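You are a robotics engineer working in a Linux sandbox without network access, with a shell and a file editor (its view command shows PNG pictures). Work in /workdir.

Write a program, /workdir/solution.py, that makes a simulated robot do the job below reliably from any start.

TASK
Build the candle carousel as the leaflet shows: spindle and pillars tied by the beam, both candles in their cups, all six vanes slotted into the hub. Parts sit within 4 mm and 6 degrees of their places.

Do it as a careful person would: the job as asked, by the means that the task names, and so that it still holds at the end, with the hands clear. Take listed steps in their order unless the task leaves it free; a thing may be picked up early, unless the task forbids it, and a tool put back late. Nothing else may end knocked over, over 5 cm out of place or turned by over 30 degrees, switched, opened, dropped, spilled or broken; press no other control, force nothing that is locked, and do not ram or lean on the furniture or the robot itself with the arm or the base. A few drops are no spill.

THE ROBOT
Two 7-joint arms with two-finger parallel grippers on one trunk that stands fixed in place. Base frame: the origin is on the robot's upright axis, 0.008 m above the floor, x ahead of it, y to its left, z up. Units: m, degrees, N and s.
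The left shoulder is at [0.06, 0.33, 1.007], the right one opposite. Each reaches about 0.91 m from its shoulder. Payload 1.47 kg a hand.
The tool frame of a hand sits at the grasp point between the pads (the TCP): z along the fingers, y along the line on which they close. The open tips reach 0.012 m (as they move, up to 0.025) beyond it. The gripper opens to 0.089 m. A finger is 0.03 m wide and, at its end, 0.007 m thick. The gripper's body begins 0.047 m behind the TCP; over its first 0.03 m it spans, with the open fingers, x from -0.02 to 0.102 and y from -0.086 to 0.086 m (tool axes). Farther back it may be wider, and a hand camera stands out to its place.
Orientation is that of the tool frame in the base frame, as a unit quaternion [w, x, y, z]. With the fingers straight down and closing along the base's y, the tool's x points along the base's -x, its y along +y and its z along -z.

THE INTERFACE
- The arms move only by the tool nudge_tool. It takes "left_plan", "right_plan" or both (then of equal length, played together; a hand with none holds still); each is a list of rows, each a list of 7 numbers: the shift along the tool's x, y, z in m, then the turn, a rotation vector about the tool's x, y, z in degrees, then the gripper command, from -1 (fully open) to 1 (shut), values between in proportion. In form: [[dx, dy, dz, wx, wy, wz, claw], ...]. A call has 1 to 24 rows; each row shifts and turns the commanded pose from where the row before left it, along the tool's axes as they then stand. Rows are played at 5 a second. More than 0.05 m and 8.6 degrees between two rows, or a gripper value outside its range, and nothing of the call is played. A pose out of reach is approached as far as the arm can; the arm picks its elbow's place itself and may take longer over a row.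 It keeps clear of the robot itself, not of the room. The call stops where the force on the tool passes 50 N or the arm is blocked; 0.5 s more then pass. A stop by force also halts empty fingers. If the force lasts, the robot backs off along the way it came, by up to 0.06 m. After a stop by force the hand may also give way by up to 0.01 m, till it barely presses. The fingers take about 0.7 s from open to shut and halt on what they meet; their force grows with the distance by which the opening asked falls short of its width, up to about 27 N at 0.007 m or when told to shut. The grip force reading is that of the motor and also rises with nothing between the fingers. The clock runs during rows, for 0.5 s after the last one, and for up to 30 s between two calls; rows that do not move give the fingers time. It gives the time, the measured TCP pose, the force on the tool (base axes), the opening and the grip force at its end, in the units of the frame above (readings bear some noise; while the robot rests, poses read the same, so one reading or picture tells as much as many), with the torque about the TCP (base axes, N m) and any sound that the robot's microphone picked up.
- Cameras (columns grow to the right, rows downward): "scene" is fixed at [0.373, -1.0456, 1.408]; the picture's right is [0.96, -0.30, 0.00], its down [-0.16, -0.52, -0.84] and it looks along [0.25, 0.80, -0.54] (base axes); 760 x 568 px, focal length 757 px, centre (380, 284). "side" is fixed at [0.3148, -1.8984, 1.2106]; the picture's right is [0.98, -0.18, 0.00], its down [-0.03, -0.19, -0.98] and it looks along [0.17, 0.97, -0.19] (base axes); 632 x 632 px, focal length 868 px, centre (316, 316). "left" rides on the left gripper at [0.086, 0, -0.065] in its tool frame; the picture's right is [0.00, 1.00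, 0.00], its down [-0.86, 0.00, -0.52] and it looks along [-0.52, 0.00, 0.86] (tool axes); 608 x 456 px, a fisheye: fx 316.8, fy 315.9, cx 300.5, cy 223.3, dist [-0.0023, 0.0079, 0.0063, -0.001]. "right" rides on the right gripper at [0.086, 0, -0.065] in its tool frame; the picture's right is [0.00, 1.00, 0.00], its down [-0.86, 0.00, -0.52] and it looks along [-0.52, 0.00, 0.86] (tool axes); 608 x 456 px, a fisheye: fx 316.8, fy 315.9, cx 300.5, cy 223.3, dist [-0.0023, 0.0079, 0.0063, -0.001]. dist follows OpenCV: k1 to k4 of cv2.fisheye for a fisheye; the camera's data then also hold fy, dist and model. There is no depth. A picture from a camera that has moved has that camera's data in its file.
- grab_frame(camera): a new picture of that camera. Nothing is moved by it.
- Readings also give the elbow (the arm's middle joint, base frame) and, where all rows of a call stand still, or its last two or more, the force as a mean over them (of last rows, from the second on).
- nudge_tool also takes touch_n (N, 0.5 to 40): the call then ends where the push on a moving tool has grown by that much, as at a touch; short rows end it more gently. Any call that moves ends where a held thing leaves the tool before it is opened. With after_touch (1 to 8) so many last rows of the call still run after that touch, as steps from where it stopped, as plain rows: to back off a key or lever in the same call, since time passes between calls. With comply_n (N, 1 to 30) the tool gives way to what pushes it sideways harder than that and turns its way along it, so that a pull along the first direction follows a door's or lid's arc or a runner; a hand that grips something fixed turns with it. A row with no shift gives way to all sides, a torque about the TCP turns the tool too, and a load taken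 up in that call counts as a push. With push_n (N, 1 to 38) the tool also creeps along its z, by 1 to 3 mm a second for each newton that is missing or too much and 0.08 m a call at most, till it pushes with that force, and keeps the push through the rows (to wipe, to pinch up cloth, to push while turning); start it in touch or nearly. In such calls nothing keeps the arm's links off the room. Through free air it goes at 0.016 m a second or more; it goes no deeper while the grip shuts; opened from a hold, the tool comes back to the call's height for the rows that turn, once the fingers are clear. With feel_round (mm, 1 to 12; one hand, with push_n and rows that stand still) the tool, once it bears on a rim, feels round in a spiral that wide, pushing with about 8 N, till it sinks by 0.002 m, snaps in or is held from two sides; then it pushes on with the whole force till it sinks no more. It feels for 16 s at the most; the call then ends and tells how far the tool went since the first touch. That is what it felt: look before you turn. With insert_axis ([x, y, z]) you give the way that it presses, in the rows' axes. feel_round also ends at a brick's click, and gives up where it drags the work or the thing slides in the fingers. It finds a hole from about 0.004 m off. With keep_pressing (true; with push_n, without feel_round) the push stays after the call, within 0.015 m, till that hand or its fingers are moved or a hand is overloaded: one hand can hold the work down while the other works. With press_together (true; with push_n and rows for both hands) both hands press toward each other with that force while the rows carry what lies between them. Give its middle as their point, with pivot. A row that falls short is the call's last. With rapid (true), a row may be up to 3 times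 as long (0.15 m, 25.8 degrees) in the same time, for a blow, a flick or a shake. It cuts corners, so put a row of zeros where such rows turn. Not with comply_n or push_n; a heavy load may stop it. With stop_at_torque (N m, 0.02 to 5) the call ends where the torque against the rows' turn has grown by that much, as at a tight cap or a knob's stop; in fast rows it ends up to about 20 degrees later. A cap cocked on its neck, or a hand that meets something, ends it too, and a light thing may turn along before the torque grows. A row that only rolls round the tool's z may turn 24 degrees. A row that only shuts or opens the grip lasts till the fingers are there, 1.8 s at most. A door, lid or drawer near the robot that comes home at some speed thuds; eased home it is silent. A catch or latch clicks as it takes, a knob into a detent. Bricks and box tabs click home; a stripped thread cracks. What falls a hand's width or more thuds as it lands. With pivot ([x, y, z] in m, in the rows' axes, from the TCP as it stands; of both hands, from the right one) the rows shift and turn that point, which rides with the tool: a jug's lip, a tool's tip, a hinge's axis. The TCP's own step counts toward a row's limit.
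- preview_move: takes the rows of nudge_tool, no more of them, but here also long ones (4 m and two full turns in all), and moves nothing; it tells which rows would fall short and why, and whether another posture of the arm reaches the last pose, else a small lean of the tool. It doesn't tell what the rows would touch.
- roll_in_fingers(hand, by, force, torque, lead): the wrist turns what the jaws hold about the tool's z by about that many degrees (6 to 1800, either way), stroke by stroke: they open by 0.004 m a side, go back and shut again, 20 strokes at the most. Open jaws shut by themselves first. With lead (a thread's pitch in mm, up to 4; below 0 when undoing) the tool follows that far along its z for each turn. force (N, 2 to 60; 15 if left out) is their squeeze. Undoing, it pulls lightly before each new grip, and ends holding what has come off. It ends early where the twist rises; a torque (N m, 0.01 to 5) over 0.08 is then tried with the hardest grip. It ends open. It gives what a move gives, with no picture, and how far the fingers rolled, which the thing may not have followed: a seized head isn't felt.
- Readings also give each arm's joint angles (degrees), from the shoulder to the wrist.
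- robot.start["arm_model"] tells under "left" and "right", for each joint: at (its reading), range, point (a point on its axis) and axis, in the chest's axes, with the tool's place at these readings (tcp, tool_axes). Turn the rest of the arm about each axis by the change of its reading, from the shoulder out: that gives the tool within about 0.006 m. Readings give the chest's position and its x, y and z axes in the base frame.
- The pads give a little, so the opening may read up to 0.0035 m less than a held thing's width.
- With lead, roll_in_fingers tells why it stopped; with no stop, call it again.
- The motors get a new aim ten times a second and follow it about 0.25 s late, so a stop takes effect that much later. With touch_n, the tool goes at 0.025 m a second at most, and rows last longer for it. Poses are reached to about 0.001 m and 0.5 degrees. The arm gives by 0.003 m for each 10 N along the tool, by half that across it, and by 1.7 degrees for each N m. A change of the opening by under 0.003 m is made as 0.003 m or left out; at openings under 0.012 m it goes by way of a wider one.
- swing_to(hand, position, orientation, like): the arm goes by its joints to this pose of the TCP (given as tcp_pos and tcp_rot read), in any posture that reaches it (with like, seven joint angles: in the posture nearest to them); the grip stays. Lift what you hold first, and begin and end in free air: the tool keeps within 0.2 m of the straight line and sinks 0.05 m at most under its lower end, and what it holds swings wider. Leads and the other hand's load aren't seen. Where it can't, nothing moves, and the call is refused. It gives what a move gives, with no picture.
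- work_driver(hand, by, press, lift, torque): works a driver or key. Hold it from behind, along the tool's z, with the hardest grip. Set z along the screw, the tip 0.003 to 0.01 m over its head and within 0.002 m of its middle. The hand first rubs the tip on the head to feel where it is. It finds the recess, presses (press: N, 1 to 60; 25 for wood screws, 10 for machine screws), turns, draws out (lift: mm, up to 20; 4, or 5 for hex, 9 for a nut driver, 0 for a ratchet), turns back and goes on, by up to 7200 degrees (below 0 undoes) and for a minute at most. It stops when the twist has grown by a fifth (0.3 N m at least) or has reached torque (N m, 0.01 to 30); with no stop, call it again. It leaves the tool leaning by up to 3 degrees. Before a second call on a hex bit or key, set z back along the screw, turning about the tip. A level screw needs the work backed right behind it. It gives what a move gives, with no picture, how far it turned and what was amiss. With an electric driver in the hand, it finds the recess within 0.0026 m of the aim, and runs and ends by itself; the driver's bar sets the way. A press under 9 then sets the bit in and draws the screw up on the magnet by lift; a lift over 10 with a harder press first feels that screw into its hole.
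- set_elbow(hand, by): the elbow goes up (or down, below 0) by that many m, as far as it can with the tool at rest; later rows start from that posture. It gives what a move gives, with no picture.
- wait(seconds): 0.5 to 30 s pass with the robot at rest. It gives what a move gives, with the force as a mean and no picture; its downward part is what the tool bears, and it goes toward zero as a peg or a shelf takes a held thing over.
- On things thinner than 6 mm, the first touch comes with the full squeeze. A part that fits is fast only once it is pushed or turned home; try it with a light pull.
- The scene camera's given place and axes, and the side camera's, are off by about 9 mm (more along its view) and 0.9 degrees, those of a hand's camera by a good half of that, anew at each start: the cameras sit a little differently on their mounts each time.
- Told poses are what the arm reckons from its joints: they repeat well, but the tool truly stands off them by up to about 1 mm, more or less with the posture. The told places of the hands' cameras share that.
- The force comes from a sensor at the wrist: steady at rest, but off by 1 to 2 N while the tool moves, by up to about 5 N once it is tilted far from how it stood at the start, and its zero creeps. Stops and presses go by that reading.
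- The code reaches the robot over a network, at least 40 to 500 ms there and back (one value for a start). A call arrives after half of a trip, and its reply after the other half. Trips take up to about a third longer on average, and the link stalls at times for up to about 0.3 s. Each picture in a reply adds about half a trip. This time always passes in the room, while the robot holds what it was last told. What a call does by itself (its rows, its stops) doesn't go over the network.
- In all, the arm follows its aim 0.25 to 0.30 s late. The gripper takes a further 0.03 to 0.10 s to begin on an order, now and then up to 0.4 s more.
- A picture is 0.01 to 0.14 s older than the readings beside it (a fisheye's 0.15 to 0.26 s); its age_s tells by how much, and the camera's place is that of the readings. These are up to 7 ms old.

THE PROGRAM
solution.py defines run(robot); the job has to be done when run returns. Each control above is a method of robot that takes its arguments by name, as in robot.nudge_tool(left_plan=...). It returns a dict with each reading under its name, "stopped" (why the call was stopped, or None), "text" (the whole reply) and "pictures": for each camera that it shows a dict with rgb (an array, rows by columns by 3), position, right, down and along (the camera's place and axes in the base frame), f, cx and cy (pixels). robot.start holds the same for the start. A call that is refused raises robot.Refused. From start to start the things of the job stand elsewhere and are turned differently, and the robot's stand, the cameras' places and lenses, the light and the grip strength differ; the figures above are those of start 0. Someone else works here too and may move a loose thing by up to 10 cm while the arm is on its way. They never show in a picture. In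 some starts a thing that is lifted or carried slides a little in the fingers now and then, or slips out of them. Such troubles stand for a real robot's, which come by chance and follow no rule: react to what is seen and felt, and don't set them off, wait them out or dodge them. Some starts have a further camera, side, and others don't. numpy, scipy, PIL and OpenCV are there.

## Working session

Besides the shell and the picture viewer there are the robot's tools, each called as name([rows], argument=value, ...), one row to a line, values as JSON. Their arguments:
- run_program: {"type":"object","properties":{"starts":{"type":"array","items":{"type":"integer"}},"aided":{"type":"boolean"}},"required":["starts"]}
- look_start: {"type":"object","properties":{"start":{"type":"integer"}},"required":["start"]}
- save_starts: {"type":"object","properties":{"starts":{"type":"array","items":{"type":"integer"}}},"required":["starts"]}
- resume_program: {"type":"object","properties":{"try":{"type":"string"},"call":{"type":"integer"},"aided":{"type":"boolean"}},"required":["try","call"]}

Start 0 reads:
t: 0.0
left_tcp_pos: [0.4595, 0.0527, 0.9866]
left_tcp_rot: [0.0, 0.0, 1.0, 0.0]
left_ft_force: [0.0, 0.0, 0.0]
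left_torque: [0.0, 0.0, 0.0]
left_finger_gap: 0.0889
left_grasp_force: 0.2
left_joint angles: [25.6, 2.5, 9.4, 110.8, -0.4, 66.7, -144.9]
left_elbow: [0.115, 0.294, 1.2971]
right_tcp_pos: [0.2964, -0.6535, 1.0362]
right_tcp_rot: [0.001, 0.0, 1.0, 0.0]
right_ft_force: [0.0, 0.0, 0.0]
right_torque: [0.0, 0.0, 0.0]
right_finger_gap: 0.0889
right_grasp_force: 0.0
right_joint angles: [-22.6, -17.3, -27.3, 121.2, -8.1, 74.4, 133.3]
right_elbow: [0.011, -0.336, 1.301]
chest position: [0.0001, -0.0, 1.007]
chest axes: [[1.0, 0.0004, 0.0], [-0.0004, 1.0, 0.0], [0.0, 0.0, 1.0]]
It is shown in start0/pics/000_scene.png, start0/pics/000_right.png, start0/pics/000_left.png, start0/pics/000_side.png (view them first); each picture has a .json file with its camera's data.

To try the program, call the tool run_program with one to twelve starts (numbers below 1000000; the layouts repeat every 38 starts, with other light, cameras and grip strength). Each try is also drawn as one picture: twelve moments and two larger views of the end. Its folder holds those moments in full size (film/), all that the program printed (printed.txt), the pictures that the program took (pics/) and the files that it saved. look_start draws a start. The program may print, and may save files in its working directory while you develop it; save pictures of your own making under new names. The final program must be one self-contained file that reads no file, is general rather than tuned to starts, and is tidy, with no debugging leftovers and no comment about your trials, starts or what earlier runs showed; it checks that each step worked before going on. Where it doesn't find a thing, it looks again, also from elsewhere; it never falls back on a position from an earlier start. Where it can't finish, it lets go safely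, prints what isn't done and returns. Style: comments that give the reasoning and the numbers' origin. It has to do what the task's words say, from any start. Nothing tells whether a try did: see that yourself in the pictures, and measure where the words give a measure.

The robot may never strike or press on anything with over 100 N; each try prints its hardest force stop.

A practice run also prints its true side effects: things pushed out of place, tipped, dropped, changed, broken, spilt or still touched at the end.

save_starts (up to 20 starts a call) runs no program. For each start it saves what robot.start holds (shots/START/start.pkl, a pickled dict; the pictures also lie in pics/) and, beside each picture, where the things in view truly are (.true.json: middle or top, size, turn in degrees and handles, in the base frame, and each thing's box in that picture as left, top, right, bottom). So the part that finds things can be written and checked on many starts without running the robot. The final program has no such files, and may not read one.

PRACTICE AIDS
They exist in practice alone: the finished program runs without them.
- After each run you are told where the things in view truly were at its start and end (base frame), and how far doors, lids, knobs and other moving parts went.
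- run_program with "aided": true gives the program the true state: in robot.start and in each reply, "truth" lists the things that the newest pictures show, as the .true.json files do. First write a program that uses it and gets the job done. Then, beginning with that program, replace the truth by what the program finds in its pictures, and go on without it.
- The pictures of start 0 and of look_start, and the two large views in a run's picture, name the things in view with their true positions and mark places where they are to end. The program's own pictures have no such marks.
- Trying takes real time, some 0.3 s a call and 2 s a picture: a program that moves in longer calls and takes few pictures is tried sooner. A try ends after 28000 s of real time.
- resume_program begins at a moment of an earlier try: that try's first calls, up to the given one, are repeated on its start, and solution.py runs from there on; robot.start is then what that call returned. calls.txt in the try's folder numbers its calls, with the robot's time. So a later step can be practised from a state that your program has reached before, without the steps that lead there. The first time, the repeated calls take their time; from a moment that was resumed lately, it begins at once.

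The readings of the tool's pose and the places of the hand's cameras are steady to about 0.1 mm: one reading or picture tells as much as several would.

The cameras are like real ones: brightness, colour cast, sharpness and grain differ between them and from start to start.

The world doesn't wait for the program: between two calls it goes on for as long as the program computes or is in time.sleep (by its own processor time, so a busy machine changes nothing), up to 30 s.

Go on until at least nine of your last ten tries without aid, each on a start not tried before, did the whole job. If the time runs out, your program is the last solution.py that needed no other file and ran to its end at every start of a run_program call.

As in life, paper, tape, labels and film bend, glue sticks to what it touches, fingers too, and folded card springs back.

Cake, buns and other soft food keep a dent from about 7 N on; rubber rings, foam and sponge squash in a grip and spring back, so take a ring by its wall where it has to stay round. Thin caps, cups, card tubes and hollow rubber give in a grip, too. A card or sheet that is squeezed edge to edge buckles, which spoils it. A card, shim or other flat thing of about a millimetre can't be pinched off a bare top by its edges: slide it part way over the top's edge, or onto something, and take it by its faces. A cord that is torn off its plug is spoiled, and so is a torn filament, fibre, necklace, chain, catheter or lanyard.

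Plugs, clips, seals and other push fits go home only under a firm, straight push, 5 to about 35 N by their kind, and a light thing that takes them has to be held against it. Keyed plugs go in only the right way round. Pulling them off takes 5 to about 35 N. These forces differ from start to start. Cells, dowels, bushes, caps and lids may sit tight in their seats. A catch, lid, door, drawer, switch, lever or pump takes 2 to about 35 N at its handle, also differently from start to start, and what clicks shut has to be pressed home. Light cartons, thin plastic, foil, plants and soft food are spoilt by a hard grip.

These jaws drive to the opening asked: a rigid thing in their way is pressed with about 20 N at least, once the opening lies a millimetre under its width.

```bash
cd /workdir && ls -laR . | head -50 && cat start0/pics/*.json; nproc; free -g; python3 -V
```

```text
.:
total 16
drwxr-xr-x  4 agent agent 4096 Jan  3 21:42 .
drwxr-xr-x 22 root  root  4096 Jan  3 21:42 ..
drwxr-xr-x  2 agent agent 4096 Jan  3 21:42 pics
drwxr-xr-x  3 agent agent 4096 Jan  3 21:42 start0

./pics:
total 8
drwxr-xr-x 2 agent agent 4096 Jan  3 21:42 .
drwxr-xr-x 4 agent agent 4096 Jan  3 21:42 ..

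./start0:
total 12
drwxr-xr-x 3 agent agent 4096 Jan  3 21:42 .
drwxr-xr-x 4 agent agent 4096 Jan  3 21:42 ..
drwxr-xr-x 2 agent agent 4096 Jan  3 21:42 pics

./start0/pics:
total 1908
drwxr-xr-x 2 agent agent   4096 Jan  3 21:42 .
drwxr-xr-x 3 agent agent   4096 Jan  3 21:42 ..
-rw-r--r-- 1 agent agent    269 Jan  1  1970 000_left.json
-rw-r--r-- 1 agent agent 425708 Jan  1  1970 000_left.png
-rw-r--r-- 1 agent agent    272 Jan  1  1970 000_right.json
-rw-r--r-- 1 agent agent 374903 Jan  1  1970 000_right.png
-rw-r--r-- 1 agent agent    195 Jan  1  1970 000_scene.json
-rw-r--r-- 1 agent agent 575611 Jan  1  1970 000_scene.png
-rw-r--r-- 1 agent agent    195 Jan  1  1970 000_side.json
-rw-r--r-- 1 agent agent 545051 Jan  1  1970 000_side.png
{"position": [0.3726, 0.053, 1.0498], "right": [0.0001, 1.0, 0.0009], "down": [0.8563, -0.0005, 0.5164], "along": [0.5164, 0.0007, -0.8563], "f": 316.8, "cx": 300.5, "cy": 223.3, "fy": 315.9, "dist": [-0.0023, 0.0079, 0.0063, -0.001], "model": "fisheye", "age_s": 0.22}{"position": [0.2103, -0.6537, 1.1025], "right": [0.0001, 1.0, 0.0009], "down": [0.8556, -0.0006, 0.5176], "along": [0.5176, 0.0007, -0.8556], "f": 316.8, "cx": 300.5, "cy": 223.3, "fy": 315.9, "dist": [-0.0023, 0.0079, 0.0063, -0.001], "model": "fisheye", "age_s": 0.199}{"position": [0.373, -1.0456, 1.408], "right": [0.9552, -0.296, 0.0], "down": [-0.161, -0.5194, -0.8392], "along": [0.2484, 0.8016, -0.5438], "f": 756.8, "cx": 380.0, "cy": 284.0, "age_s": 0.074}{"position": [0.3148, -1.8984, 1.2106], "right": [0.9841, -0.1778, 0.0], "down": [-0.034, -0.188, -0.9816], "along": [0.1745, 0.9659, -0.191], "f": 868.2, "cx": 316.0, "cy": 316.0, "age_s": 0.09}2
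               total        used        free      shared  buff/cache   available
Mem:               3           0           3           0           0           3
Swap:              0           0           0
Python 3.13.15
```

View /workdir/start0/pics/000_scene.png

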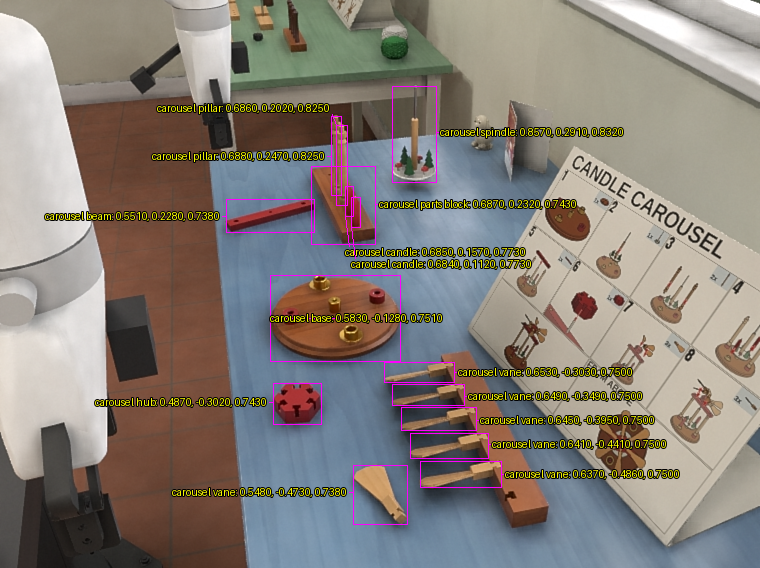

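View /workdir/start0/pics/000_right.png

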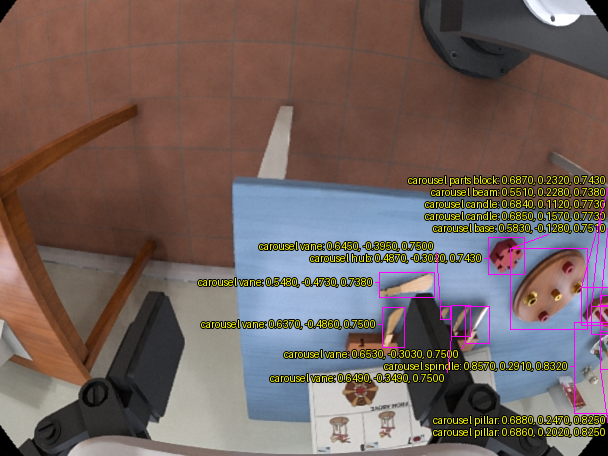

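View /workdir/start0/pics/000_left.png

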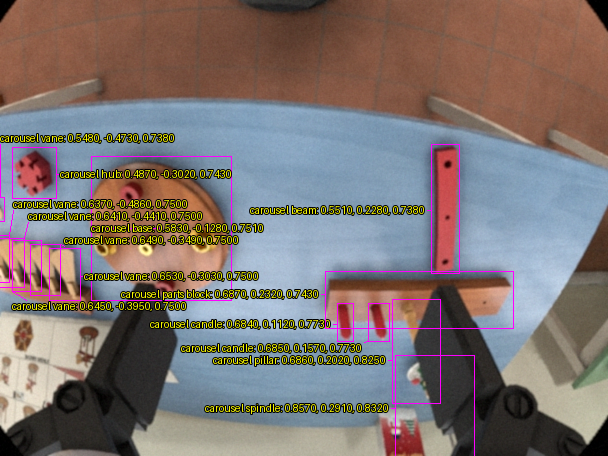

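View /workdir/start0/pics/000_side.png

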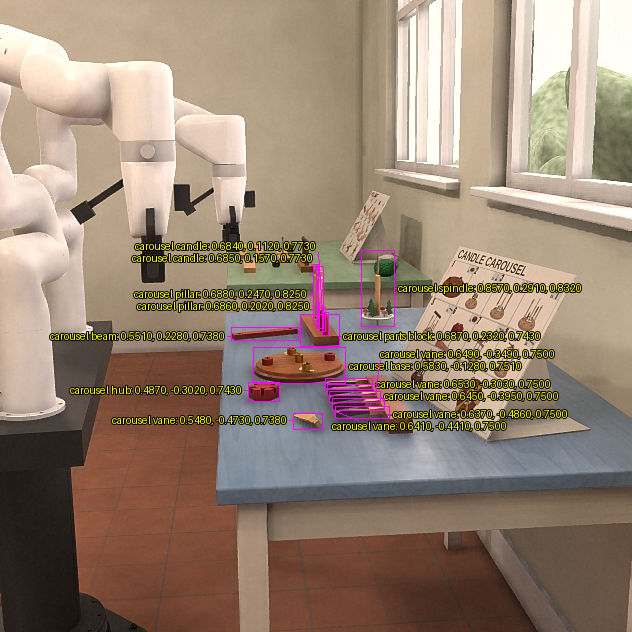

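save_starts(starts=[0,1,2,3,4,5,6,7,8,9,10,11,12,13,14,15,16,17,18,19])

```text
shots/0: start.pkl, pics/000_scene.true.json, pics/000_right.true.json, pics/000_left.true.json, pics/000_side.true.json
shots/1: start.pkl, pics/000_scene.true.json, pics/000_right.true.json, pics/000_left.true.json, pics/000_side.true.json
shots/2: start.pkl, pics/000_scene.true.json, pics/000_right.true.json, pics/000_left.true.json, pics/000_side.true.json
shots/3: start.pkl, pics/000_scene.true.json, pics/000_right.true.json, pics/000_left.true.json, pics/000_side.true.json
shots/4: start.pkl, pics/000_scene.true.json, pics/000_right.true.json, pics/000_left.true.json, pics/000_side.true.json
shots/5: start.pkl, pics/000_scene.true.json, pics/000_right.true.json, pics/000_left.true.json, pics/000_side.true.json
shots/6: start.pkl, pics/000_scene.true.json, pics/000_right.true.json, pics/000_left.true.json, pics/000_side.true.json
shots/7: start.pkl, pics/000_scene.true.json, pics/000_right.true.json, pics/000_left.true.json, pics/000_side.true.json
shots/8: start.pkl, pics/000_scene.true.json, pics/000_right.true.json, pics/000_left.true.json, pics/000_side.true.json
shots/9: start.pkl, pics/000_scene.true.json, pics/000_right.true.json, pics/000_left.true.json, pics/000_side.true.json
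shots/10: start.pkl, pics/000_scene.true.json, pics/000_right.true.json, pics/000_left.true.json, pics/000_side.true.json
shots/11: start.pkl, pics/000_scene.true.json, pics/000_right.true.json, pics/000_left.true.json, pics/000_side.true.json
shots/12: start.pkl, pics/000_scene.true.json, pics/000_right.true.json, pics/000_left.true.json, pics/000_side.true.json
shots/13: start.pkl, pics/000_scene.true.json, pics/000_right.true.json, pics/000_left.true.json, pics/000_side.true.json
shots/14: start.pkl, pics/000_scene.true.json, pics/000_right.true.json, pics/000_left.true.json, pics/000_side.true.json
shots/15: start.pkl, pics/000_scene.true.json, pics/000_right.true.json, pics/000_left.true.json, pics/000_side.true.json
shots/16: start.pkl, pics/000_scene.true.json, pics/000_right.true.json, pics/000_left.true.json, pics/000_side.true.json
shots/17: start.pkl, pics/000_scene.true.json, pics/000_right.true.json, pics/000_left.true.json, pics/000_side.true.json
shots/18: start.pkl, pics/000_scene.true.json, pics/000_right.true.json, pics/000_left.true.json, pics/000_side.true.json
shots/19: start.pkl, pics/000_scene.true.json, pics/000_right.true.json, pics/000_left.true.json, pics/000_side.true.json
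```

```bash
cd /workdir && ls -R shots | head -40; python3 -c "import cv2, scipy, numpy; print(cv2.__version__, scipy.__version__, numpy.__version__)"; pip list 2>/dev/null; which gcc g++ cc
```

```text
shots:
0
1
10
11
12
13
14
15
16
17
18
19
2
3
4
5
6
7
8
9

shots/0:
pics
start.pkl

shots/0/pics:
000_left.json
000_left.png
000_left.true.json
000_right.json
000_right.png
000_right.true.json
000_scene.json
000_scene.png
000_scene.true.json
000_side.json
000_side.png
000_side.true.json

4.12.0 1.16.1 2.3.5which: no gcc in (/usr/local/sbin:/usr/local/bin:/usr/sbin:/usr/bin:/sbin:/bin)
which: no g++ in (/usr/local/sbin:/usr/local/bin:/usr/sbin:/usr/bin:/sbin:/bin)
which: no cc in (/usr/local/sbin:/usr/local/bin:/usr/sbin:/usr/bin:/sbin:/bin)
```

```bash
cd /workdir && cat shots/0/pics/000_scene.true.json; echo; python3 -c "
import pickle
s=pickle.load(open('shots/0/start.pkl','rb'))
for k,v in s.items():
    if k=='pictures':
        for c,p in v.items(): print(c,{a:(b if a!='rgb' else b.shape) for a,b in p.items()})
    else: print(k,':',v)
"; python3 -c "
import importlib.metadata as m
print([d.metadata['Name'] for d in m.distributions()])"
```

```text
{"time_s": 0.0, "things": [{"name": "carousel base", "centre": [0.583, -0.128, 0.751], "size": [0.194, 0.194, 0.038], "yaw": 5.0, "tilt": 0, "foot_top_z": [0.732, 0.77], "box": [270, 275, 400, 361]}, {"name": "carousel spindle", "centre": [0.857, 0.291, 0.832], "size": [0.088, 0.088, 0.2], "yaw": 112.0, "tilt": 0, "foot_top_z": [0.732, 0.932], "box": [392, 86, 436, 182]}, {"name": "carousel pillar", "centre": [0.688, 0.247, 0.825], "size": [0.018, 0.018, 0.166], "yaw": -2.0, "tilt": 0, "foot_top_z": [0.742, 0.908], "box": [331, 116, 341, 195]}, {"name": "carousel candle", "centre": [0.685, 0.157, 0.773], "size": [0.014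, 0.014, 0.072], "yaw": -2.0, "tilt": 0, "foot_top_z": [0.737, 0.809], "box": [345, 186, 353, 216]}, {"name": "carousel pillar", "centre": [0.686, 0.202, 0.825], "size": [0.018, 0.018, 0.166], "yaw": -2.0, "tilt": 0, "foot_top_z": [0.742, 0.908], "box": [336, 125, 347, 205]}, {"name": "carousel candle", "centre": [0.684, 0.112, 0.773], "size": [0.014, 0.014, 0.072], "yaw": -2.0, "tilt": 0, "foot_top_z": [0.737, 0.809], "box": [351, 197, 360, 227]}, {"name": "carousel beam", "centre": [0.551, 0.228, 0.738], "size": [0.168, 0.024, 0.013], "yaw": 13.0, "tilt": 0, "foot_top_z": [0.732, 0.745], "box": [226, 199, 314, 232]}, {"name": "carousel hub", "centre": [0.487, -0.302, 0.743], "size": [0.052, 0.06, 0.022], "yaw": 137.0, "tilt": 0, "foot_top_z": [0.732, 0.754], "box": [273, 383, 321, 424]}, {"name": "carousel vane", "centre": [0.653, -0.303, 0.75], "size": [0.094, 0.034, 0.025], "yaw": 175.0, "tilt": 3, "foot_top_z": [0.735, 0.765], "box": [384, 362, 454, 382]}, {"name": "carousel vane", "centre": [0.649, -0.349, 0.75], "size": [0.094, 0.034, 0.025], "yaw": 175.0, "tilt": 3, "foot_top_z": [0.735, 0.765], "box": [392, 384, 464, 405]}, {"name": "carousel vane", "centre": [0.645, -0.395, 0.75], "size": [0.094, 0.034, 0.025], "yaw": 175.0, "tilt": 3, "foot_top_z": [0.735, 0.765], "box": [401, 407, 476, 430]}, {"name": "carousel vane", "centre": [0.641, -0.441, 0.75], "size": [0.094, 0.034, 0.025], "yaw": 175.0, "tilt": 3, "foot_top_z": [0.735, 0.765], "box": [410, 433, 488, 458]}, {"name": "carousel vane", "centre": [0.637, -0.486, 0.75], "size": [0.094, 0.034, 0.025], "yaw": 175.0, "tilt": 3, "foot_top_z": [0.735, 0.765], "box": [420, 461, 501, 487]}, {"name": "carousel vane", "centre": [0.548, -0.473, 0.738], "size": [0.094, 0.034, 0.025], "yaw": 98.0, "tilt": 34, "foot_top_z":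 [0.713, 0.764], "box": [353, 465, 407, 524]}, {"name": "carousel parts block", "centre": [0.687, 0.232, 0.743], "size": [0.28, 0.06, 0.023], "yaw": -92.0, "tilt": 0, "foot_top_z": [0.732, 0.755], "box": [311, 166, 375, 244]}]}
stopped : None
text : t: 0.0
left_tcp_pos: [0.4595, 0.0527, 0.9866]
left_tcp_rot: [0.0, 0.0, 1.0, 0.0]
left_ft_force: [0.0, 0.0, 0.0]
left_torque: [0.0, 0.0, 0.0]
left_finger_gap: 0.0889
left_grasp_force: 0.2
left_joint angles: [25.6, 2.5, 9.4, 110.8, -0.4, 66.7, -144.9]
left_elbow: [0.115, 0.294, 1.2971]
right_tcp_pos: [0.2964, -0.6535, 1.0362]
right_tcp_rot: [0.001, 0.0, 1.0, 0.0]
right_ft_force: [0.0, 0.0, 0.0]
right_torque: [0.0, 0.0, 0.0]
right_finger_gap: 0.0889
right_grasp_force: 0.0
right_joint angles: [-22.6, -17.3, -27.3, 121.2, -8.1, 74.4, 133.3]
right_elbow: [0.011, -0.336, 1.301]
chest position: [0.0001, -0.0, 1.007]
chest axes: [[1.0, 0.0004, 0.0], [-0.0004, 1.0, 0.0], [0.0, 0.0, 1.0]]
t : 0.0
left_tcp_pos : [0.4595, 0.0527, 0.9866]
left_tcp_rot : [0.0, 0.0, 1.0, 0.0]
left_ft_force : [0.0, 0.0, 0.0]
left_torque : [0.0, 0.0, 0.0]
left_finger_gap : 0.0889
left_grasp_force : 0.2
left_joint angles : [25.6, 2.5, 9.4, 110.8, -0.4, 66.7, -144.9]
left_elbow : [0.115, 0.294, 1.2971]
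right_tcp_pos : [0.2964, -0.6535, 1.0362]
right_tcp_rot : [0.001, 0.0, 1.0, 0.0]
right_ft_force : [0.0, 0.0, 0.0]
right_torque : [0.0, 0.0, 0.0]
right_finger_gap : 0.0889
right_grasp_force : 0.0
right_joint angles : [-22.6, -17.3, -27.3, 121.2, -8.1, 74.4, 133.3]
right_elbow : [0.011, -0.336, 1.301]
chest position : [0.0001, -0.0, 1.007]
chest axes : [[1.0, 0.0004, 0.0], [-0.0004, 1.0, 0.0], [0.0, 0.0, 1.0]]
scene {'position': array([ 0.373 , -1.0456,  1.408 ]), 'right': array([ 0.9552, -0.296 ,  0.    ]), 'down': array([-0.161 , -0.5194, -0.8392]), 'along': array([ 0.2484,  0.8016, -0.5438]), 'f': 756.8, 'cx': 380.0, 'cy': 284.0, 'age_s': 0.074, 'rgb': (568, 760, 3)}
right {'position': array([ 0.2103, -0.6537,  1.1025]), 'right': array([1.e-04, 1.e+00, 9.e-04]), 'down': array([ 8.556e-01, -6.000e-04,  5.176e-01]), 'along': array([ 5.176e-01,  7.000e-04, -8.556e-01]), 'f': 316.8, 'cx': 300.5, 'cy': 223.3, 'fy': 315.9, 'dist': array([-0.0023,  0.0079,  0.0063, -0.001 ]), 'model': 'fisheye', 'age_s': 0.199, 'rgb': (456, 608, 3)}
left {'position': array([0.3726, 0.053 , 1.0498]), 'right': array([1.e-04, 1.e+00, 9.e-04]), 'down': array([ 8.563e-01, -5.000e-04,  5.164e-01]), 'along': array([ 5.164e-01,  7.000e-04, -8.563e-01]), 'f': 316.8, 'cx': 300.5, 'cy': 223.3, 'fy': 315.9, 'dist': array([-0.0023,  0.0079,  0.0063, -0.001 ]), 'model': 'fisheye', 'age_s': 0.22, 'rgb': (456, 608, 3)}
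side {'position': array([ 0.3148, -1.8984,  1.2106]), 'right': array([ 0.9841, -0.1778,  0.    ]), 'down': array([-0.034 , -0.188 , -0.9816]), 'along': array([ 0.1745,  0.9659, -0.191 ]), 'f': 868.2, 'cx': 316.0, 'cy': 316.0, 'age_s': 0.09, 'rgb': (632, 632, 3)}
arm_model : {'left': {'at': [25.58, 2.55, 9.36, 110.76, -0.44, 66.75, -144.9], 'range': [[-175.0, 175.0], [-116.0, 118.0], [-175.0, 175.0], [-3.0, 181.0], [-175.0, 175.0], [-95.0, 178.0], [-175.0, 175.0]], 'point': [[0.06, 0.33, 0.0], [0.06, 0.33, 0.0], [0.0717, 0.3244, 0.2927], [0.1147, 0.2943, 0.2904], [0.3975, 0.0962, 0.2263], [0.3975, 0.0962, 0.2263], [0.4596, 0.0525, 0.1292]], 'axis': [[0.0, 0.0, -1.0], [0.4318, 0.902, 0.0], [-0.0401, 0.0192, -0.999], [0.5727, 0.8198, -0.0072], [-0.7514, 0.5284, 0.3951], [0.5752, 0.818, -0.0002], [0.0004, -0.0001, 1.0]], 'slides': [False, False, False, False, False, False, False], 'tcp': [0.4596, 0.0525, -0.0206], 'tool_axes': [[-1.0, 0.0002, 0.0004], [0.0002, 1.0, 0.0001], [-0.0004, 0.0001, -1.0]]}, 'right': {'at': [-22.62, -17.33, -27.31, 121.16, -8.12, 74.44, 133.34], 'range': [[-175.0, 175.0], [-116.0, 118.0], [-175.0, 175.0], [-3.0, 181.0], [-175.0, 175.0], [-95.0, 178.0], [-175.0, 175.0]], 'point': [[0.06, -0.33, 0.0], [0.06, -0.33, 0.0], [-0.0206, -0.2964, 0.2797], [0.0113, -0.3358, 0.2936], [0.2438, -0.5983, 0.2759], [0.2438, -0.5983, 0.2759], [0.2961, -0.6536, 0.179]], 'axis': [[0.0, 0.0, 1.0], [0.3847, 0.9231, 0.0], [-0.2749, 0.1146, 0.9546], [0.7461, 0.6517, 0.1367], [0.6612, -0.7009, -0.2675], [0.7275, 0.6861, 0.0006], [0.0009, -0.0001, -1.0]], 'slides': [False, False, False, False, False, False, False], 'tcp': [0.2962, -0.6536, 0.0292], 'tool_axes': [[-1.0, 0.0003, -0.0009], [0.0003, 1.0, -0.0001], [0.0009, -0.0001, -1.0]]}}
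['opencv-python-headless', 'PyOpenGL', 'scipy', 'pillow', 'fsspec', 'numpy', 'absl-py', 'glfw', 'mujoco', 'etils', 'typing_extensions', 'importlib_resources', 'zipp']
```

View /workdir/shots/0/pics/000_scene.png

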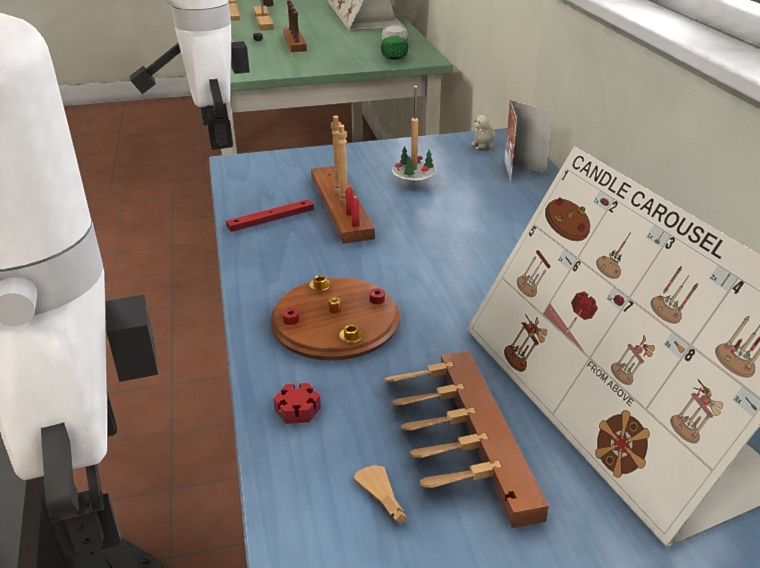

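save_starts(starts=[20,21,22,23,24,25,26,27,28,29,30,31,32,33,34,35,36,37])

```text
shots/20: start.pkl, pics/000_scene.true.json, pics/000_right.true.json, pics/000_left.true.json, pics/000_side.true.json
shots/21: start.pkl, pics/000_scene.true.json, pics/000_right.true.json, pics/000_left.true.json, pics/000_side.true.json
shots/22: start.pkl, pics/000_scene.true.json, pics/000_right.true.json, pics/000_left.true.json, pics/000_side.true.json
shots/23: start.pkl, pics/000_scene.true.json, pics/000_right.true.json, pics/000_left.true.json, pics/000_side.true.json
shots/24: start.pkl, pics/000_scene.true.json, pics/000_right.true.json, pics/000_left.true.json, pics/000_side.true.json
shots/25: start.pkl, pics/000_scene.true.json, pics/000_right.true.json, pics/000_left.true.json, pics/000_side.true.json
shots/26: start.pkl, pics/000_scene.true.json, pics/000_right.true.json, pics/000_left.true.json, pics/000_side.true.json
shots/27: start.pkl, pics/000_scene.true.json, pics/000_right.true.json, pics/000_left.true.json, pics/000_side.true.json
shots/28: start.pkl, pics/000_scene.true.json, pics/000_right.true.json, pics/000_left.true.json, pics/000_side.true.json
shots/29: start.pkl, pics/000_scene.true.json, pics/000_right.true.json, pics/000_left.true.json, pics/000_side.true.json
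shots/30: start.pkl, pics/000_scene.true.json, pics/000_right.true.json, pics/000_left.true.json, pics/000_side.true.json
shots/31: start.pkl, pics/000_scene.true.json, pics/000_right.true.json, pics/000_left.true.json, pics/000_side.true.json
shots/32: start.pkl, pics/000_scene.true.json, pics/000_right.true.json, pics/000_left.true.json, pics/000_side.true.json
shots/33: start.pkl, pics/000_scene.true.json, pics/000_right.true.json, pics/000_left.true.json, pics/000_side.true.json
shots/34: start.pkl, pics/000_scene.true.json, pics/000_right.true.json, pics/000_left.true.json, pics/000_side.true.json
shots/35: start.pkl, pics/000_scene.true.json, pics/000_right.true.json, pics/000_left.true.json, pics/000_side.true.json
shots/36: start.pkl, pics/000_scene.true.json, pics/000_right.true.json, pics/000_left.true.json, pics/000_side.true.json
shots/37: start.pkl, pics/000_scene.true.json, pics/000_right.true.json, pics/000_left.true.json, pics/000_side.true.json
```

```bash
cd /workdir && mkdir -p v && cat > mont.py <<'E'
import sys, cv2, numpy as np
def mont(files, out, cols=3, scale=0.66):
    ims=[cv2.imread(f) if isinstance(f,str) else f for f in files]
    ims=[cv2.resize(i,None,fx=scale,fy=scale,interpolation=cv2.INTER_AREA if scale<1 else cv2.INTER_CUBIC) for i in ims]
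    h=max(i.shape[0] for i in ims); w=max(i.shape[1] for i in ims)
    rows=(len(ims)+cols-1)//cols
    M=np.zeros((rows*h,cols*w,3),np.uint8)
    for k,i in enumerate(ims):
        M[k//cols*h:k//cols*h+i.shape[0],k%cols*w:k%cols*w+i.shape[1]]=i
        if isinstance(files[k],str): cv2.putText(M,files[k][-30:],(k%cols*w+3,k//cols*h+12),0,0.4,(0,255,255),1)
    cv2.imwrite(out,M)
if __name__=='__main__':
    mont(sys.argv[4:],sys.argv[1],int(sys.argv[2]),float(sys.argv[3]))
E
python3 mont.py v/m1.png 3 0.7 shots/{1,2,3,4,5,6,7,8,9}/pics/000_scene.png
```

```text
(no output)
```

View /workdir/v/m1.png

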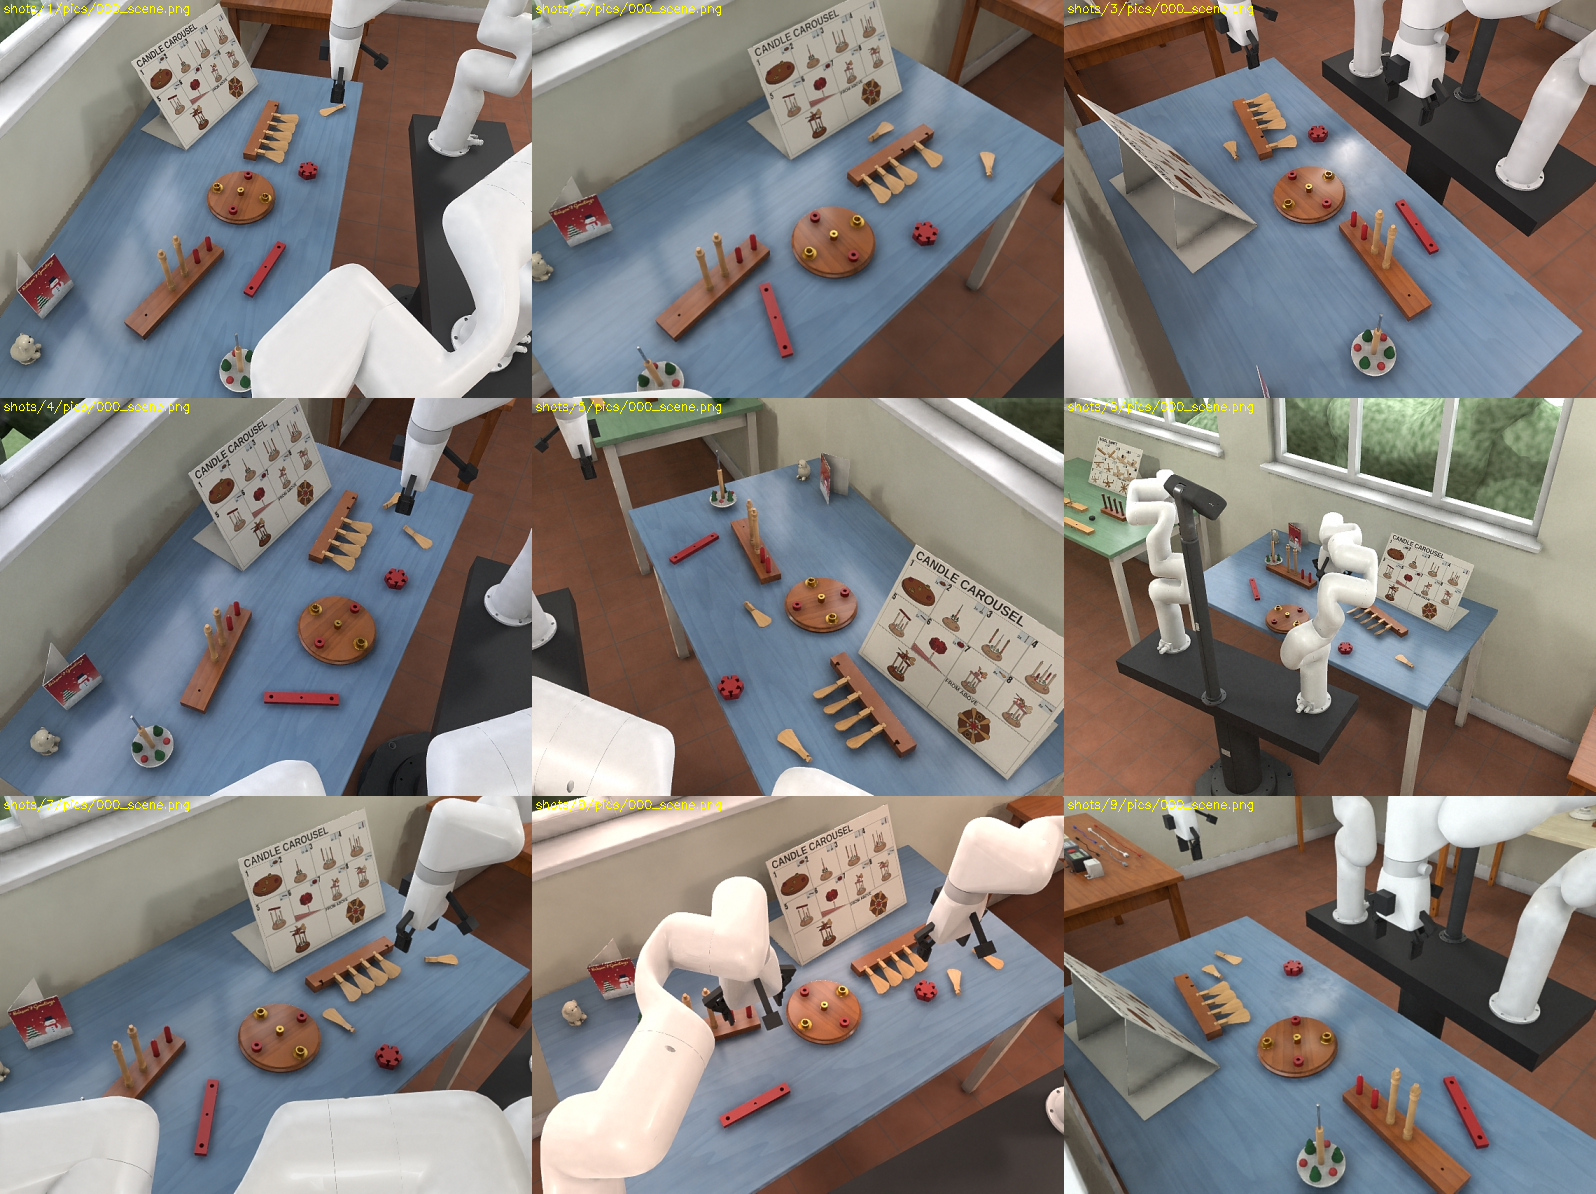

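```bash
cd /workdir && cat > truth.py <<'E'
import json, glob, pickle, numpy as np
def truth(s):
    T={}
    for f in glob.glob(f'/workdir/shots/{s}/pics/*.true.json'):
        for t in json.load(open(f))['things']:
            T[(t['name'],tuple(t['centre']))]=t
    return list(T.values())
if __name__=='__main__':
    for s in range(38):
        T=truth(s)
        st=pickle.load(open(f'shots/{s}/start.pkl','rb'))
        o=f'{s:2d} '
        for n in ['base','spindle','beam','hub','parts block']:
            for t in T:
                if t['name']=='carousel '+n: o+=f"{n[:4]}({t['centre'][0]:.2f},{t['centre'][1]:.2f},{t['yaw']:.0f}) "
        o+=f" z{[t['foot_top_z'][0] for t in T if 'base' in t['name']]}"
        V=[t for t in T if 'vane' in t['name']]
        R=[t for t in V if t['tilt']<10]
        o+=f" rack{len(R)}({np.mean([t['centre'][0] for t in R]):.2f},{np.mean([t['centre'][1] for t in R]):.2f},{R[0]['yaw']:.0f})"
        for t in V:
            if t['tilt']>=10: o+=f" v({t['centre'][0]:.2f},{t['centre'][1]:.2f},{t['yaw']:.0f},t{t['tilt']})"
        o+=str(set(t['name'] for t in T if 'carousel' not in t['name']) or '')
        print(o, len(T))
    import collections
    print(collections.Counter((t['name'],tuple(t['size'])) for s in range(38) for t in truth(s)))
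E
python3 truth.py
```

```text
 0 base(0.58,-0.13,5) spin(0.86,0.29,112) beam(0.55,0.23,13) hub(0.49,-0.30,137) part(0.69,0.23,-92)  z[0.732] rack5(0.65,-0.39,175) v(0.55,-0.47,98,t34) 15
 1 base(0.66,-0.01,-97) spin(0.56,0.48,120) beam(0.56,0.21,-111) hub(0.48,-0.14,-126)  z[0.732] rack6(0.61,-0.28,173) v(0.43,-0.45,32,t34){'vane rail'} 15
 2 base(0.63,0.05,-2) spin(0.59,0.53,-73) beam(0.56,0.27,-21) hub(0.51,-0.13,28)  z[0.749] rack4(0.68,-0.21,179) v(0.82,-0.29,-82,t34) v(0.56,-0.42,-49,t34) 14
 3 base(0.56,0.04,-83) spin(0.70,0.47,15) beam(0.41,0.29,77) hub(0.41,-0.14,57) part(0.55,0.32,-95)  z[0.732] rack6(0.51,-0.29,168) v(0.65,-0.23,-101,t34){'vane rail'} 16
 4 base(0.44,-0.10,-111) spin(0.71,0.33,34) beam(0.46,0.10,21) hub(0.35,-0.30,101)  z[0.73] rack5(0.51,-0.38,176) v(0.33,-0.47,156,t34) v(0.42,-0.59,-114,t34){'vane rail'} 15
 5 base(0.78,0.13,178) spin(0.67,0.67,-54) beam(0.53,0.48,-157) hub(0.48,-0.04,76)  z[0.742] rack4(0.70,-0.20,-174) v(0.61,0.16,-71,t34) v(0.56,-0.23,108,t34) 14
 6 base(0.41,0.00,157) spin(0.77,0.31,38) beam(0.53,0.26,44) hub(0.36,-0.30,-31)  z[0.747] rack6(0.58,-0.32,156) v(0.41,-0.55,64,t34){'vane rail'} 15
 7 base(0.56,0.06,-95) spin(0.61,0.50,-116) beam(0.52,0.31,131) hub(0.35,-0.08,60)  z[0.738] rack5(0.55,-0.24,171) v(0.49,-0.08,-4,t34) v(0.44,-0.44,-128,t34){'vane rail'} 16
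 8 base(0.55,0.05,-160) spin(0.72,0.43,-34) beam(0.40,0.31,-86) hub(0.49,-0.23,-167) part(0.63,0.35,-97)  z[0.739] rack5(0.60,-0.20,-173) v(0.48,-0.32,-31,t34) v(0.51,-0.46,-154,t34){'vane rail'} 16
 9 base(0.58,0.08,-123) spin(0.73,0.36,33) beam(0.42,0.45,61) hub(0.41,-0.19,103) part(0.57,0.41,-90)  z[0.736] rack4(0.66,-0.16,173) v(0.53,-0.37,113,t34) v(0.60,-0.33,-87,t34) 15
10 base(0.70,0.01,91) spin(0.91,0.43,-9) beam(0.59,0.30,168) hub(0.57,-0.20,-73)  z[0.742] rack5(0.72,-0.27,-180) v(0.59,-0.42,57,t34) 14
11 base(0.58,-0.04,-81) spin(0.42,0.43,5) beam(0.41,0.19,178) hub(0.47,-0.23,-84)  z[0.74] rack6(0.59,-0.32,169) v(0.38,-0.47,147,t34){'vane rail'} 16
12 base(0.67,-0.16,-14) spin(0.57,0.32,-78) beam(0.54,0.20,-19) hub(0.44,-0.26,47)  z[0.749] rack6(0.62,-0.43,171) v(0.42,-0.58,-33,t34){'vane rail'} 15
13 base(0.47,0.08,-173) spin(0.63,0.51,-119) beam(0.45,0.35,-3) hub(0.38,-0.18,34) part(0.64,0.38,-101)  z[0.748] rack6(0.54,-0.19,-166) v(0.39,-0.28,13,t34){'vane rail'} 16
14 base(0.64,0.04,-9) spin(0.78,0.47,25) beam(0.53,0.37,-152) hub(0.45,0.01,170)  z[0.739] rack4(0.63,-0.22,174) v(0.43,-0.09,170,t34) v(0.50,-0.20,55,t34) v(0.52,-0.42,40,t34){'vane rail'} 15
15 base(0.42,0.07,2) spin(0.39,0.40,-26) beam(0.44,0.24,170) hub(0.40,-0.12,-126) part(0.64,0.27,-57)  z[0.746] rack5(0.62,-0.32,165) v(0.60,-0.10,-142,t34) v(0.54,-0.50,-109,t34){'vane rail'} 16
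16 base(0.61,0.14,19) spin(0.68,0.58,-139) beam(0.46,0.44,162) hub(0.52,-0.21,-6) part(0.62,0.42,-93)  z[0.737] rack5(0.65,-0.13,178) v(0.47,-0.09,104,t34) v(0.63,-0.30,86,t34){'vane rail'} 16
17 base(0.42,-0.05,-7) spin(0.69,0.37,-70) beam(0.54,0.21,111) hub(0.38,-0.37,71) part(0.72,0.10,-111)  z[0.744] rack4(0.56,-0.41,177) v(0.56,-0.14,-102,t34) v(0.35,-0.26,-153,t34) v(0.39,-0.57,-110,t34){'vane rail'} 16
18 base(0.59,-0.05,-6) spin(0.70,0.47,-176) beam(0.49,0.40,-3) hub(0.42,-0.11,59) part(0.67,0.22,-120)  z[0.74] rack5(0.66,-0.28,173) v(0.43,-0.28,79,t34) v(0.51,-0.44,144,t34){'vane rail'} 16
19 base(0.56,0.07,-115) spin(0.64,0.59,-41) beam(0.41,0.30,130) hub(0.43,-0.24,-13) part(0.58,0.40,-102)  z[0.741] rack5(0.61,-0.21,-180) v(0.51,-0.27,90,t34) 15
20 base(0.43,0.11,114) spin(0.74,0.34,80) beam(0.43,0.35,-117) hub(0.44,-0.19,81) part(0.68,0.25,-106)  z[0.737] rack3(0.64,-0.23,-174) v(0.49,-0.09,-165,t34) v(0.45,-0.28,-169,t34) v(0.51,-0.34,-149,t34) v(0.47,-0.47,162,t34){'vane rail'} 16
21 base(0.49,0.06,172) spin(0.50,0.51,143) beam(0.41,0.28,138) hub(0.41,-0.12,27) part(0.60,0.38,-87)  z[0.739] rack6(0.58,-0.20,177) v(0.51,-0.40,-107,t34){'vane rail'} 16
22 base(0.63,-0.09,-97) spin(0.53,0.42,-57) beam(0.53,0.17,49) hub(0.43,-0.26,-15) part(0.72,0.19,-72)  z[0.741] rack5(0.66,-0.34,162) v(0.52,-0.41,147,t34) v(0.42,-0.59,-146,t34){'vane rail'} 16
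23 base(0.64,-0.04,-2) spin(0.55,0.40,97) beam(0.43,0.30,122) hub(0.42,0.01,85) part(0.65,0.31,-81)  z[0.742] rack5(0.58,-0.31,-171) v(0.43,-0.09,136,t34) v(0.44,-0.43,97,t34){'vane rail'} 16
24 base(0.68,0.05,-178) spin(0.78,0.40,-137) beam(0.51,0.40,-45) hub(0.50,-0.14,-49) part(0.68,0.36,-88)  z[0.736] rack5(0.75,-0.24,163) v(0.58,-0.29,72,t34) 15
25 base(0.54,-0.03,180) spin(0.75,0.40,134) beam(0.41,0.18,10) hub(0.43,-0.31,-147)  z[0.731] rack4(0.60,-0.27,-175) v(0.59,-0.42,-87,t34) v(0.45,-0.41,151,t34) v(0.49,-0.56,-147,t34){'vane rail'} 15
26 base(0.44,0.04,-126) spin(0.74,0.45,75) beam(0.58,0.33,108) hub(0.50,-0.26,35) part(0.71,0.17,-108)  z[0.736] rack5(0.61,-0.29,167) v(0.44,-0.48,-4,t34) 15
27 base(0.64,-0.18,-101) spin(0.92,0.11,-130) beam(0.58,0.17,116) hub(0.44,-0.33,-122)  z[0.732] rack5(0.64,-0.45,159) v(0.53,-0.37,-84,t34) 14
28 base(0.72,0.11,166) spin(0.55,0.58,138) beam(0.57,0.30,-14) hub(0.53,-0.18,-172)  z[0.74] rack5(0.67,-0.16,180) v(0.80,-0.16,-101,t34) v(0.68,-0.39,-167,t34){'vane rail'} 15
29 base(0.47,0.07,-22) spin(0.55,0.48,103) beam(0.47,0.31,-171) hub(0.50,-0.13,123)  z[0.748] rack4(0.71,-0.16,-175) v(0.70,-0.37,-65,t34) v(0.52,-0.36,23,t34) 14
30 base(0.69,-0.13,8) spin(0.66,0.34,-85) beam(0.61,0.12,-87) hub(0.54,-0.29,85)  z[0.748] rack5(0.70,-0.37,174) v(0.55,-0.52,-151,t34) 14
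31 base(0.64,-0.14,-163) spin(0.81,0.14,-130) beam(0.47,0.04,9) hub(0.42,-0.14,68) part(0.63,0.17,-92)  z[0.736] rack5(0.65,-0.44,169) v(0.42,-0.27,-134,t34) v(0.49,-0.57,95,t34){'vane rail'} 16
32 base(0.49,0.09,1) spin(0.62,0.50,-141) beam(0.40,0.43,-5) hub(0.39,-0.08,72) part(0.59,0.39,-61)  z[0.731] rack6(0.54,-0.15,-177) v(0.37,-0.29,-162,t34){'vane rail'} 16
33 base(0.69,-0.07,-96) spin(0.69,0.40,60) beam(0.49,0.28,108) hub(0.51,-0.19,115)  z[0.736] rack5(0.71,-0.34,-173) v(0.55,-0.38,-93,t34) v(0.60,-0.49,86,t34){'vane rail'} 15
34 base(0.44,-0.01,-162) spin(0.53,0.36,-154) beam(0.45,0.18,4) hub(0.47,-0.20,-115) part(0.64,0.11,-98)  z[0.734] rack6(0.61,-0.32,-174) v(0.51,-0.52,50,t34){'vane rail'} 16
35 base(0.58,-0.10,-173) spin(0.75,0.29,159) beam(0.52,0.19,69) hub(0.40,-0.35,44) part(0.72,0.17,-87)  z[0.733] rack4(0.61,-0.32,-178) v(0.49,-0.36,-92,t34) v(0.51,-0.49,-78,t34) v(0.70,-0.56,-180,t34){'vane rail'} 16
36 base(0.67,0.01,-164) spin(0.59,0.52,19) beam(0.48,0.27,-120) hub(0.49,-0.17,165)  z[0.743] rack4(0.72,-0.26,-177) v(0.60,-0.20,-108,t34) v(0.55,-0.33,-97,t34) 14
37 base(0.55,0.01,-84) spin(0.81,0.30,-139) beam(0.50,0.22,-83) hub(0.40,-0.18,-71) part(0.60,0.27,-91)  z[0.733] rack4(0.60,-0.32,-179) v(0.71,-0.16,92,t34) v(0.51,-0.15,167,t34) v(0.45,-0.40,137,t34){'vane rail'} 16
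Counter({('carousel vane', (0.094, 0.034, 0.025)): 228, ('carousel pillar', (0.018, 0.018, 0.166)): 76, ('carousel candle', (0.014, 0.014, 0.072)): 76, ('carousel base', (0.194, 0.194, 0.038)): 38, ('carousel spindle', (0.088, 0.088, 0.2)): 38, ('carousel beam', (0.168, 0.024, 0.013)): 38, ('carousel hub', (0.052, 0.06, 0.022)): 38, ('vane rail', (0.04, 0.276, 0.026)): 26, ('carousel parts block', (0.28, 0.06, 0.023)): 21, ('candle carousel leaflet', (0.42, 0.193, 0.265)): 2})
```

```bash
cd /workdir && python3 -c "
import pickle,numpy as np
np.set_printoptions(precision=3,suppress=True)
for s in range(0,38,2):
    st=pickle.load(open(f'shots/{s}/start.pkl','rb'))
    p=st['pictures']
    print(s,st['left_tcp_pos'],st['right_tcp_pos'],st['chest position'],p['scene']['position'],p['scene']['f'],p['left']['f'],p['right']['f'],p['left']['cx'],p['left']['rgb'].shape[:2], len(p))
"
```

```text
0 [0.4595, 0.0527, 0.9866] [0.2964, -0.6535, 1.0362] [0.0001, -0.0, 1.007] [ 0.373 -1.046  1.408] 756.8 316.8 316.8 300.5 (456, 608) 4
2 [0.3442, 0.6123, 1.069] [0.4486, -0.6702, 1.0055] [-0.0001, 0.0, 1.0069] [0.136 0.545 1.795] 763.8 316.8 316.8 300.5 (456, 608) 4
4 [0.4219, 0.5008, 1.0812] [0.3766, -0.2699, 1.0646] [0.0001, 0.0, 1.0069] [0.348 0.512 1.763] 681.3 316.8 316.8 300.5 (456, 608) 4
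6 [0.4686, 0.6453, 0.9953] [0.4122, -0.2105, 1.0277] [-0.0001, 0.0004, 1.0069] [-1.154 -1.028  2.213] 780.3 316.8 316.8 300.5 (456, 608) 4
8 [0.4638, 0.264, 1.0251] [0.4369, -0.1528, 1.0159] [0.0, 0.0001, 1.0071] [0.003 0.408 1.727] 644.5 316.8 316.8 300.5 (456, 608) 4
10 [0.3564, 0.5998, 1.061] [0.4293, -0.1739, 1.0705] [-0.0002, -0.0, 1.0069] [ 0.308 -0.788  1.454] 620.8 316.8 316.8 300.5 (456, 608) 4
12 [0.4104, 0.5234, 1.083] [0.4831, -0.3473, 0.9927] [-0.0, -0.0002, 1.0071] [-0.044  0.653  1.431] 742.2 316.8 316.8 300.5 (456, 608) 4
14 [0.3301, 0.6256, 0.9913] [0.473, -0.1327, 1.0117] [0.0, -0.0001, 1.007] [0.179 0.692 1.673] 657.3 316.8 316.8 300.5 (456, 608) 4
16 [0.3704, 0.2765, 1.0878] [0.5047, -0.0802, 0.9799] [0.0001, 0.0001, 1.0071] [0.255 0.879 1.502] 692.7 316.8 316.8 300.5 (456, 608) 4
18 [0.4252, 0.1846, 1.0176] [0.5112, -0.2143, 0.9964] [-0.0, 0.0, 1.0072] [ 0.514 -1.125  1.61 ] 780.3 316.8 316.8 300.5 (456, 608) 4
20 [0.399, 0.2342, 1.0432] [0.4226, -0.1881, 1.0626] [0.0001, 0.0002, 1.007] [-0.121  0.408  1.464] 710.6 316.8 316.8 300.5 (456, 608) 4
22 [0.4504, 0.1077, 0.9901] [0.4442, -0.2353, 1.0087] [0.0002, -0.0001, 1.0069] [ 0.686 -0.877  1.568] 578.3 316.8 316.8 300.5 (456, 608) 4
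24 [0.5213, 0.2171, 0.991] [0.3726, -0.5805, 1.0687] [0.0001, -0.0001, 1.0068] [ 0.498 -0.851  1.554] 726.9 316.8 316.8 300.5 (456, 608) 4
26 [0.4446, 0.128, 1.0303] [0.3684, -0.1324, 1.0786] [0.0, 0.0001, 1.007] [ 0.29  -0.807  1.475] 554.7 316.8 316.8 300.5 (456, 608) 4
28 [0.4041, 0.225, 1.0425] [0.4395, -0.1444, 0.9971] [0.0001, 0.0, 1.0071] [ 0.581 -0.784  1.415] 587.4 316.8 316.8 300.5 (456, 608) 4
30 [0.4972, 0.6046, 0.9997] [0.3902, -0.3149, 1.0762] [-0.0002, -0.0001, 1.0069] [ 0.064 -0.703  1.991] 759.5 316.8 316.8 300.5 (456, 608) 4
32 [0.5103, 0.3873, 1.0356] [0.451, -0.1044, 1.0204] [0.0002, 0.0002, 1.007] [ 0.837 -0.55   1.573] 536.1 316.8 316.8 300.5 (456, 608) 4
34 [0.4487, 0.1138, 1.0349] [0.4434, -0.3128, 1.0476] [0.0001, -0.0, 1.0069] [0.438 0.693 1.48 ] 642.5 316.8 316.8 300.5 (456, 608) 4
36 [0.351, 0.6049, 1.0555] [0.4235, -0.1864, 1.0839] [-0.0, -0.0, 1.0069] [0.049 0.506 1.766] 737.1 316.8 316.8 300.5 (456, 608) 4
```

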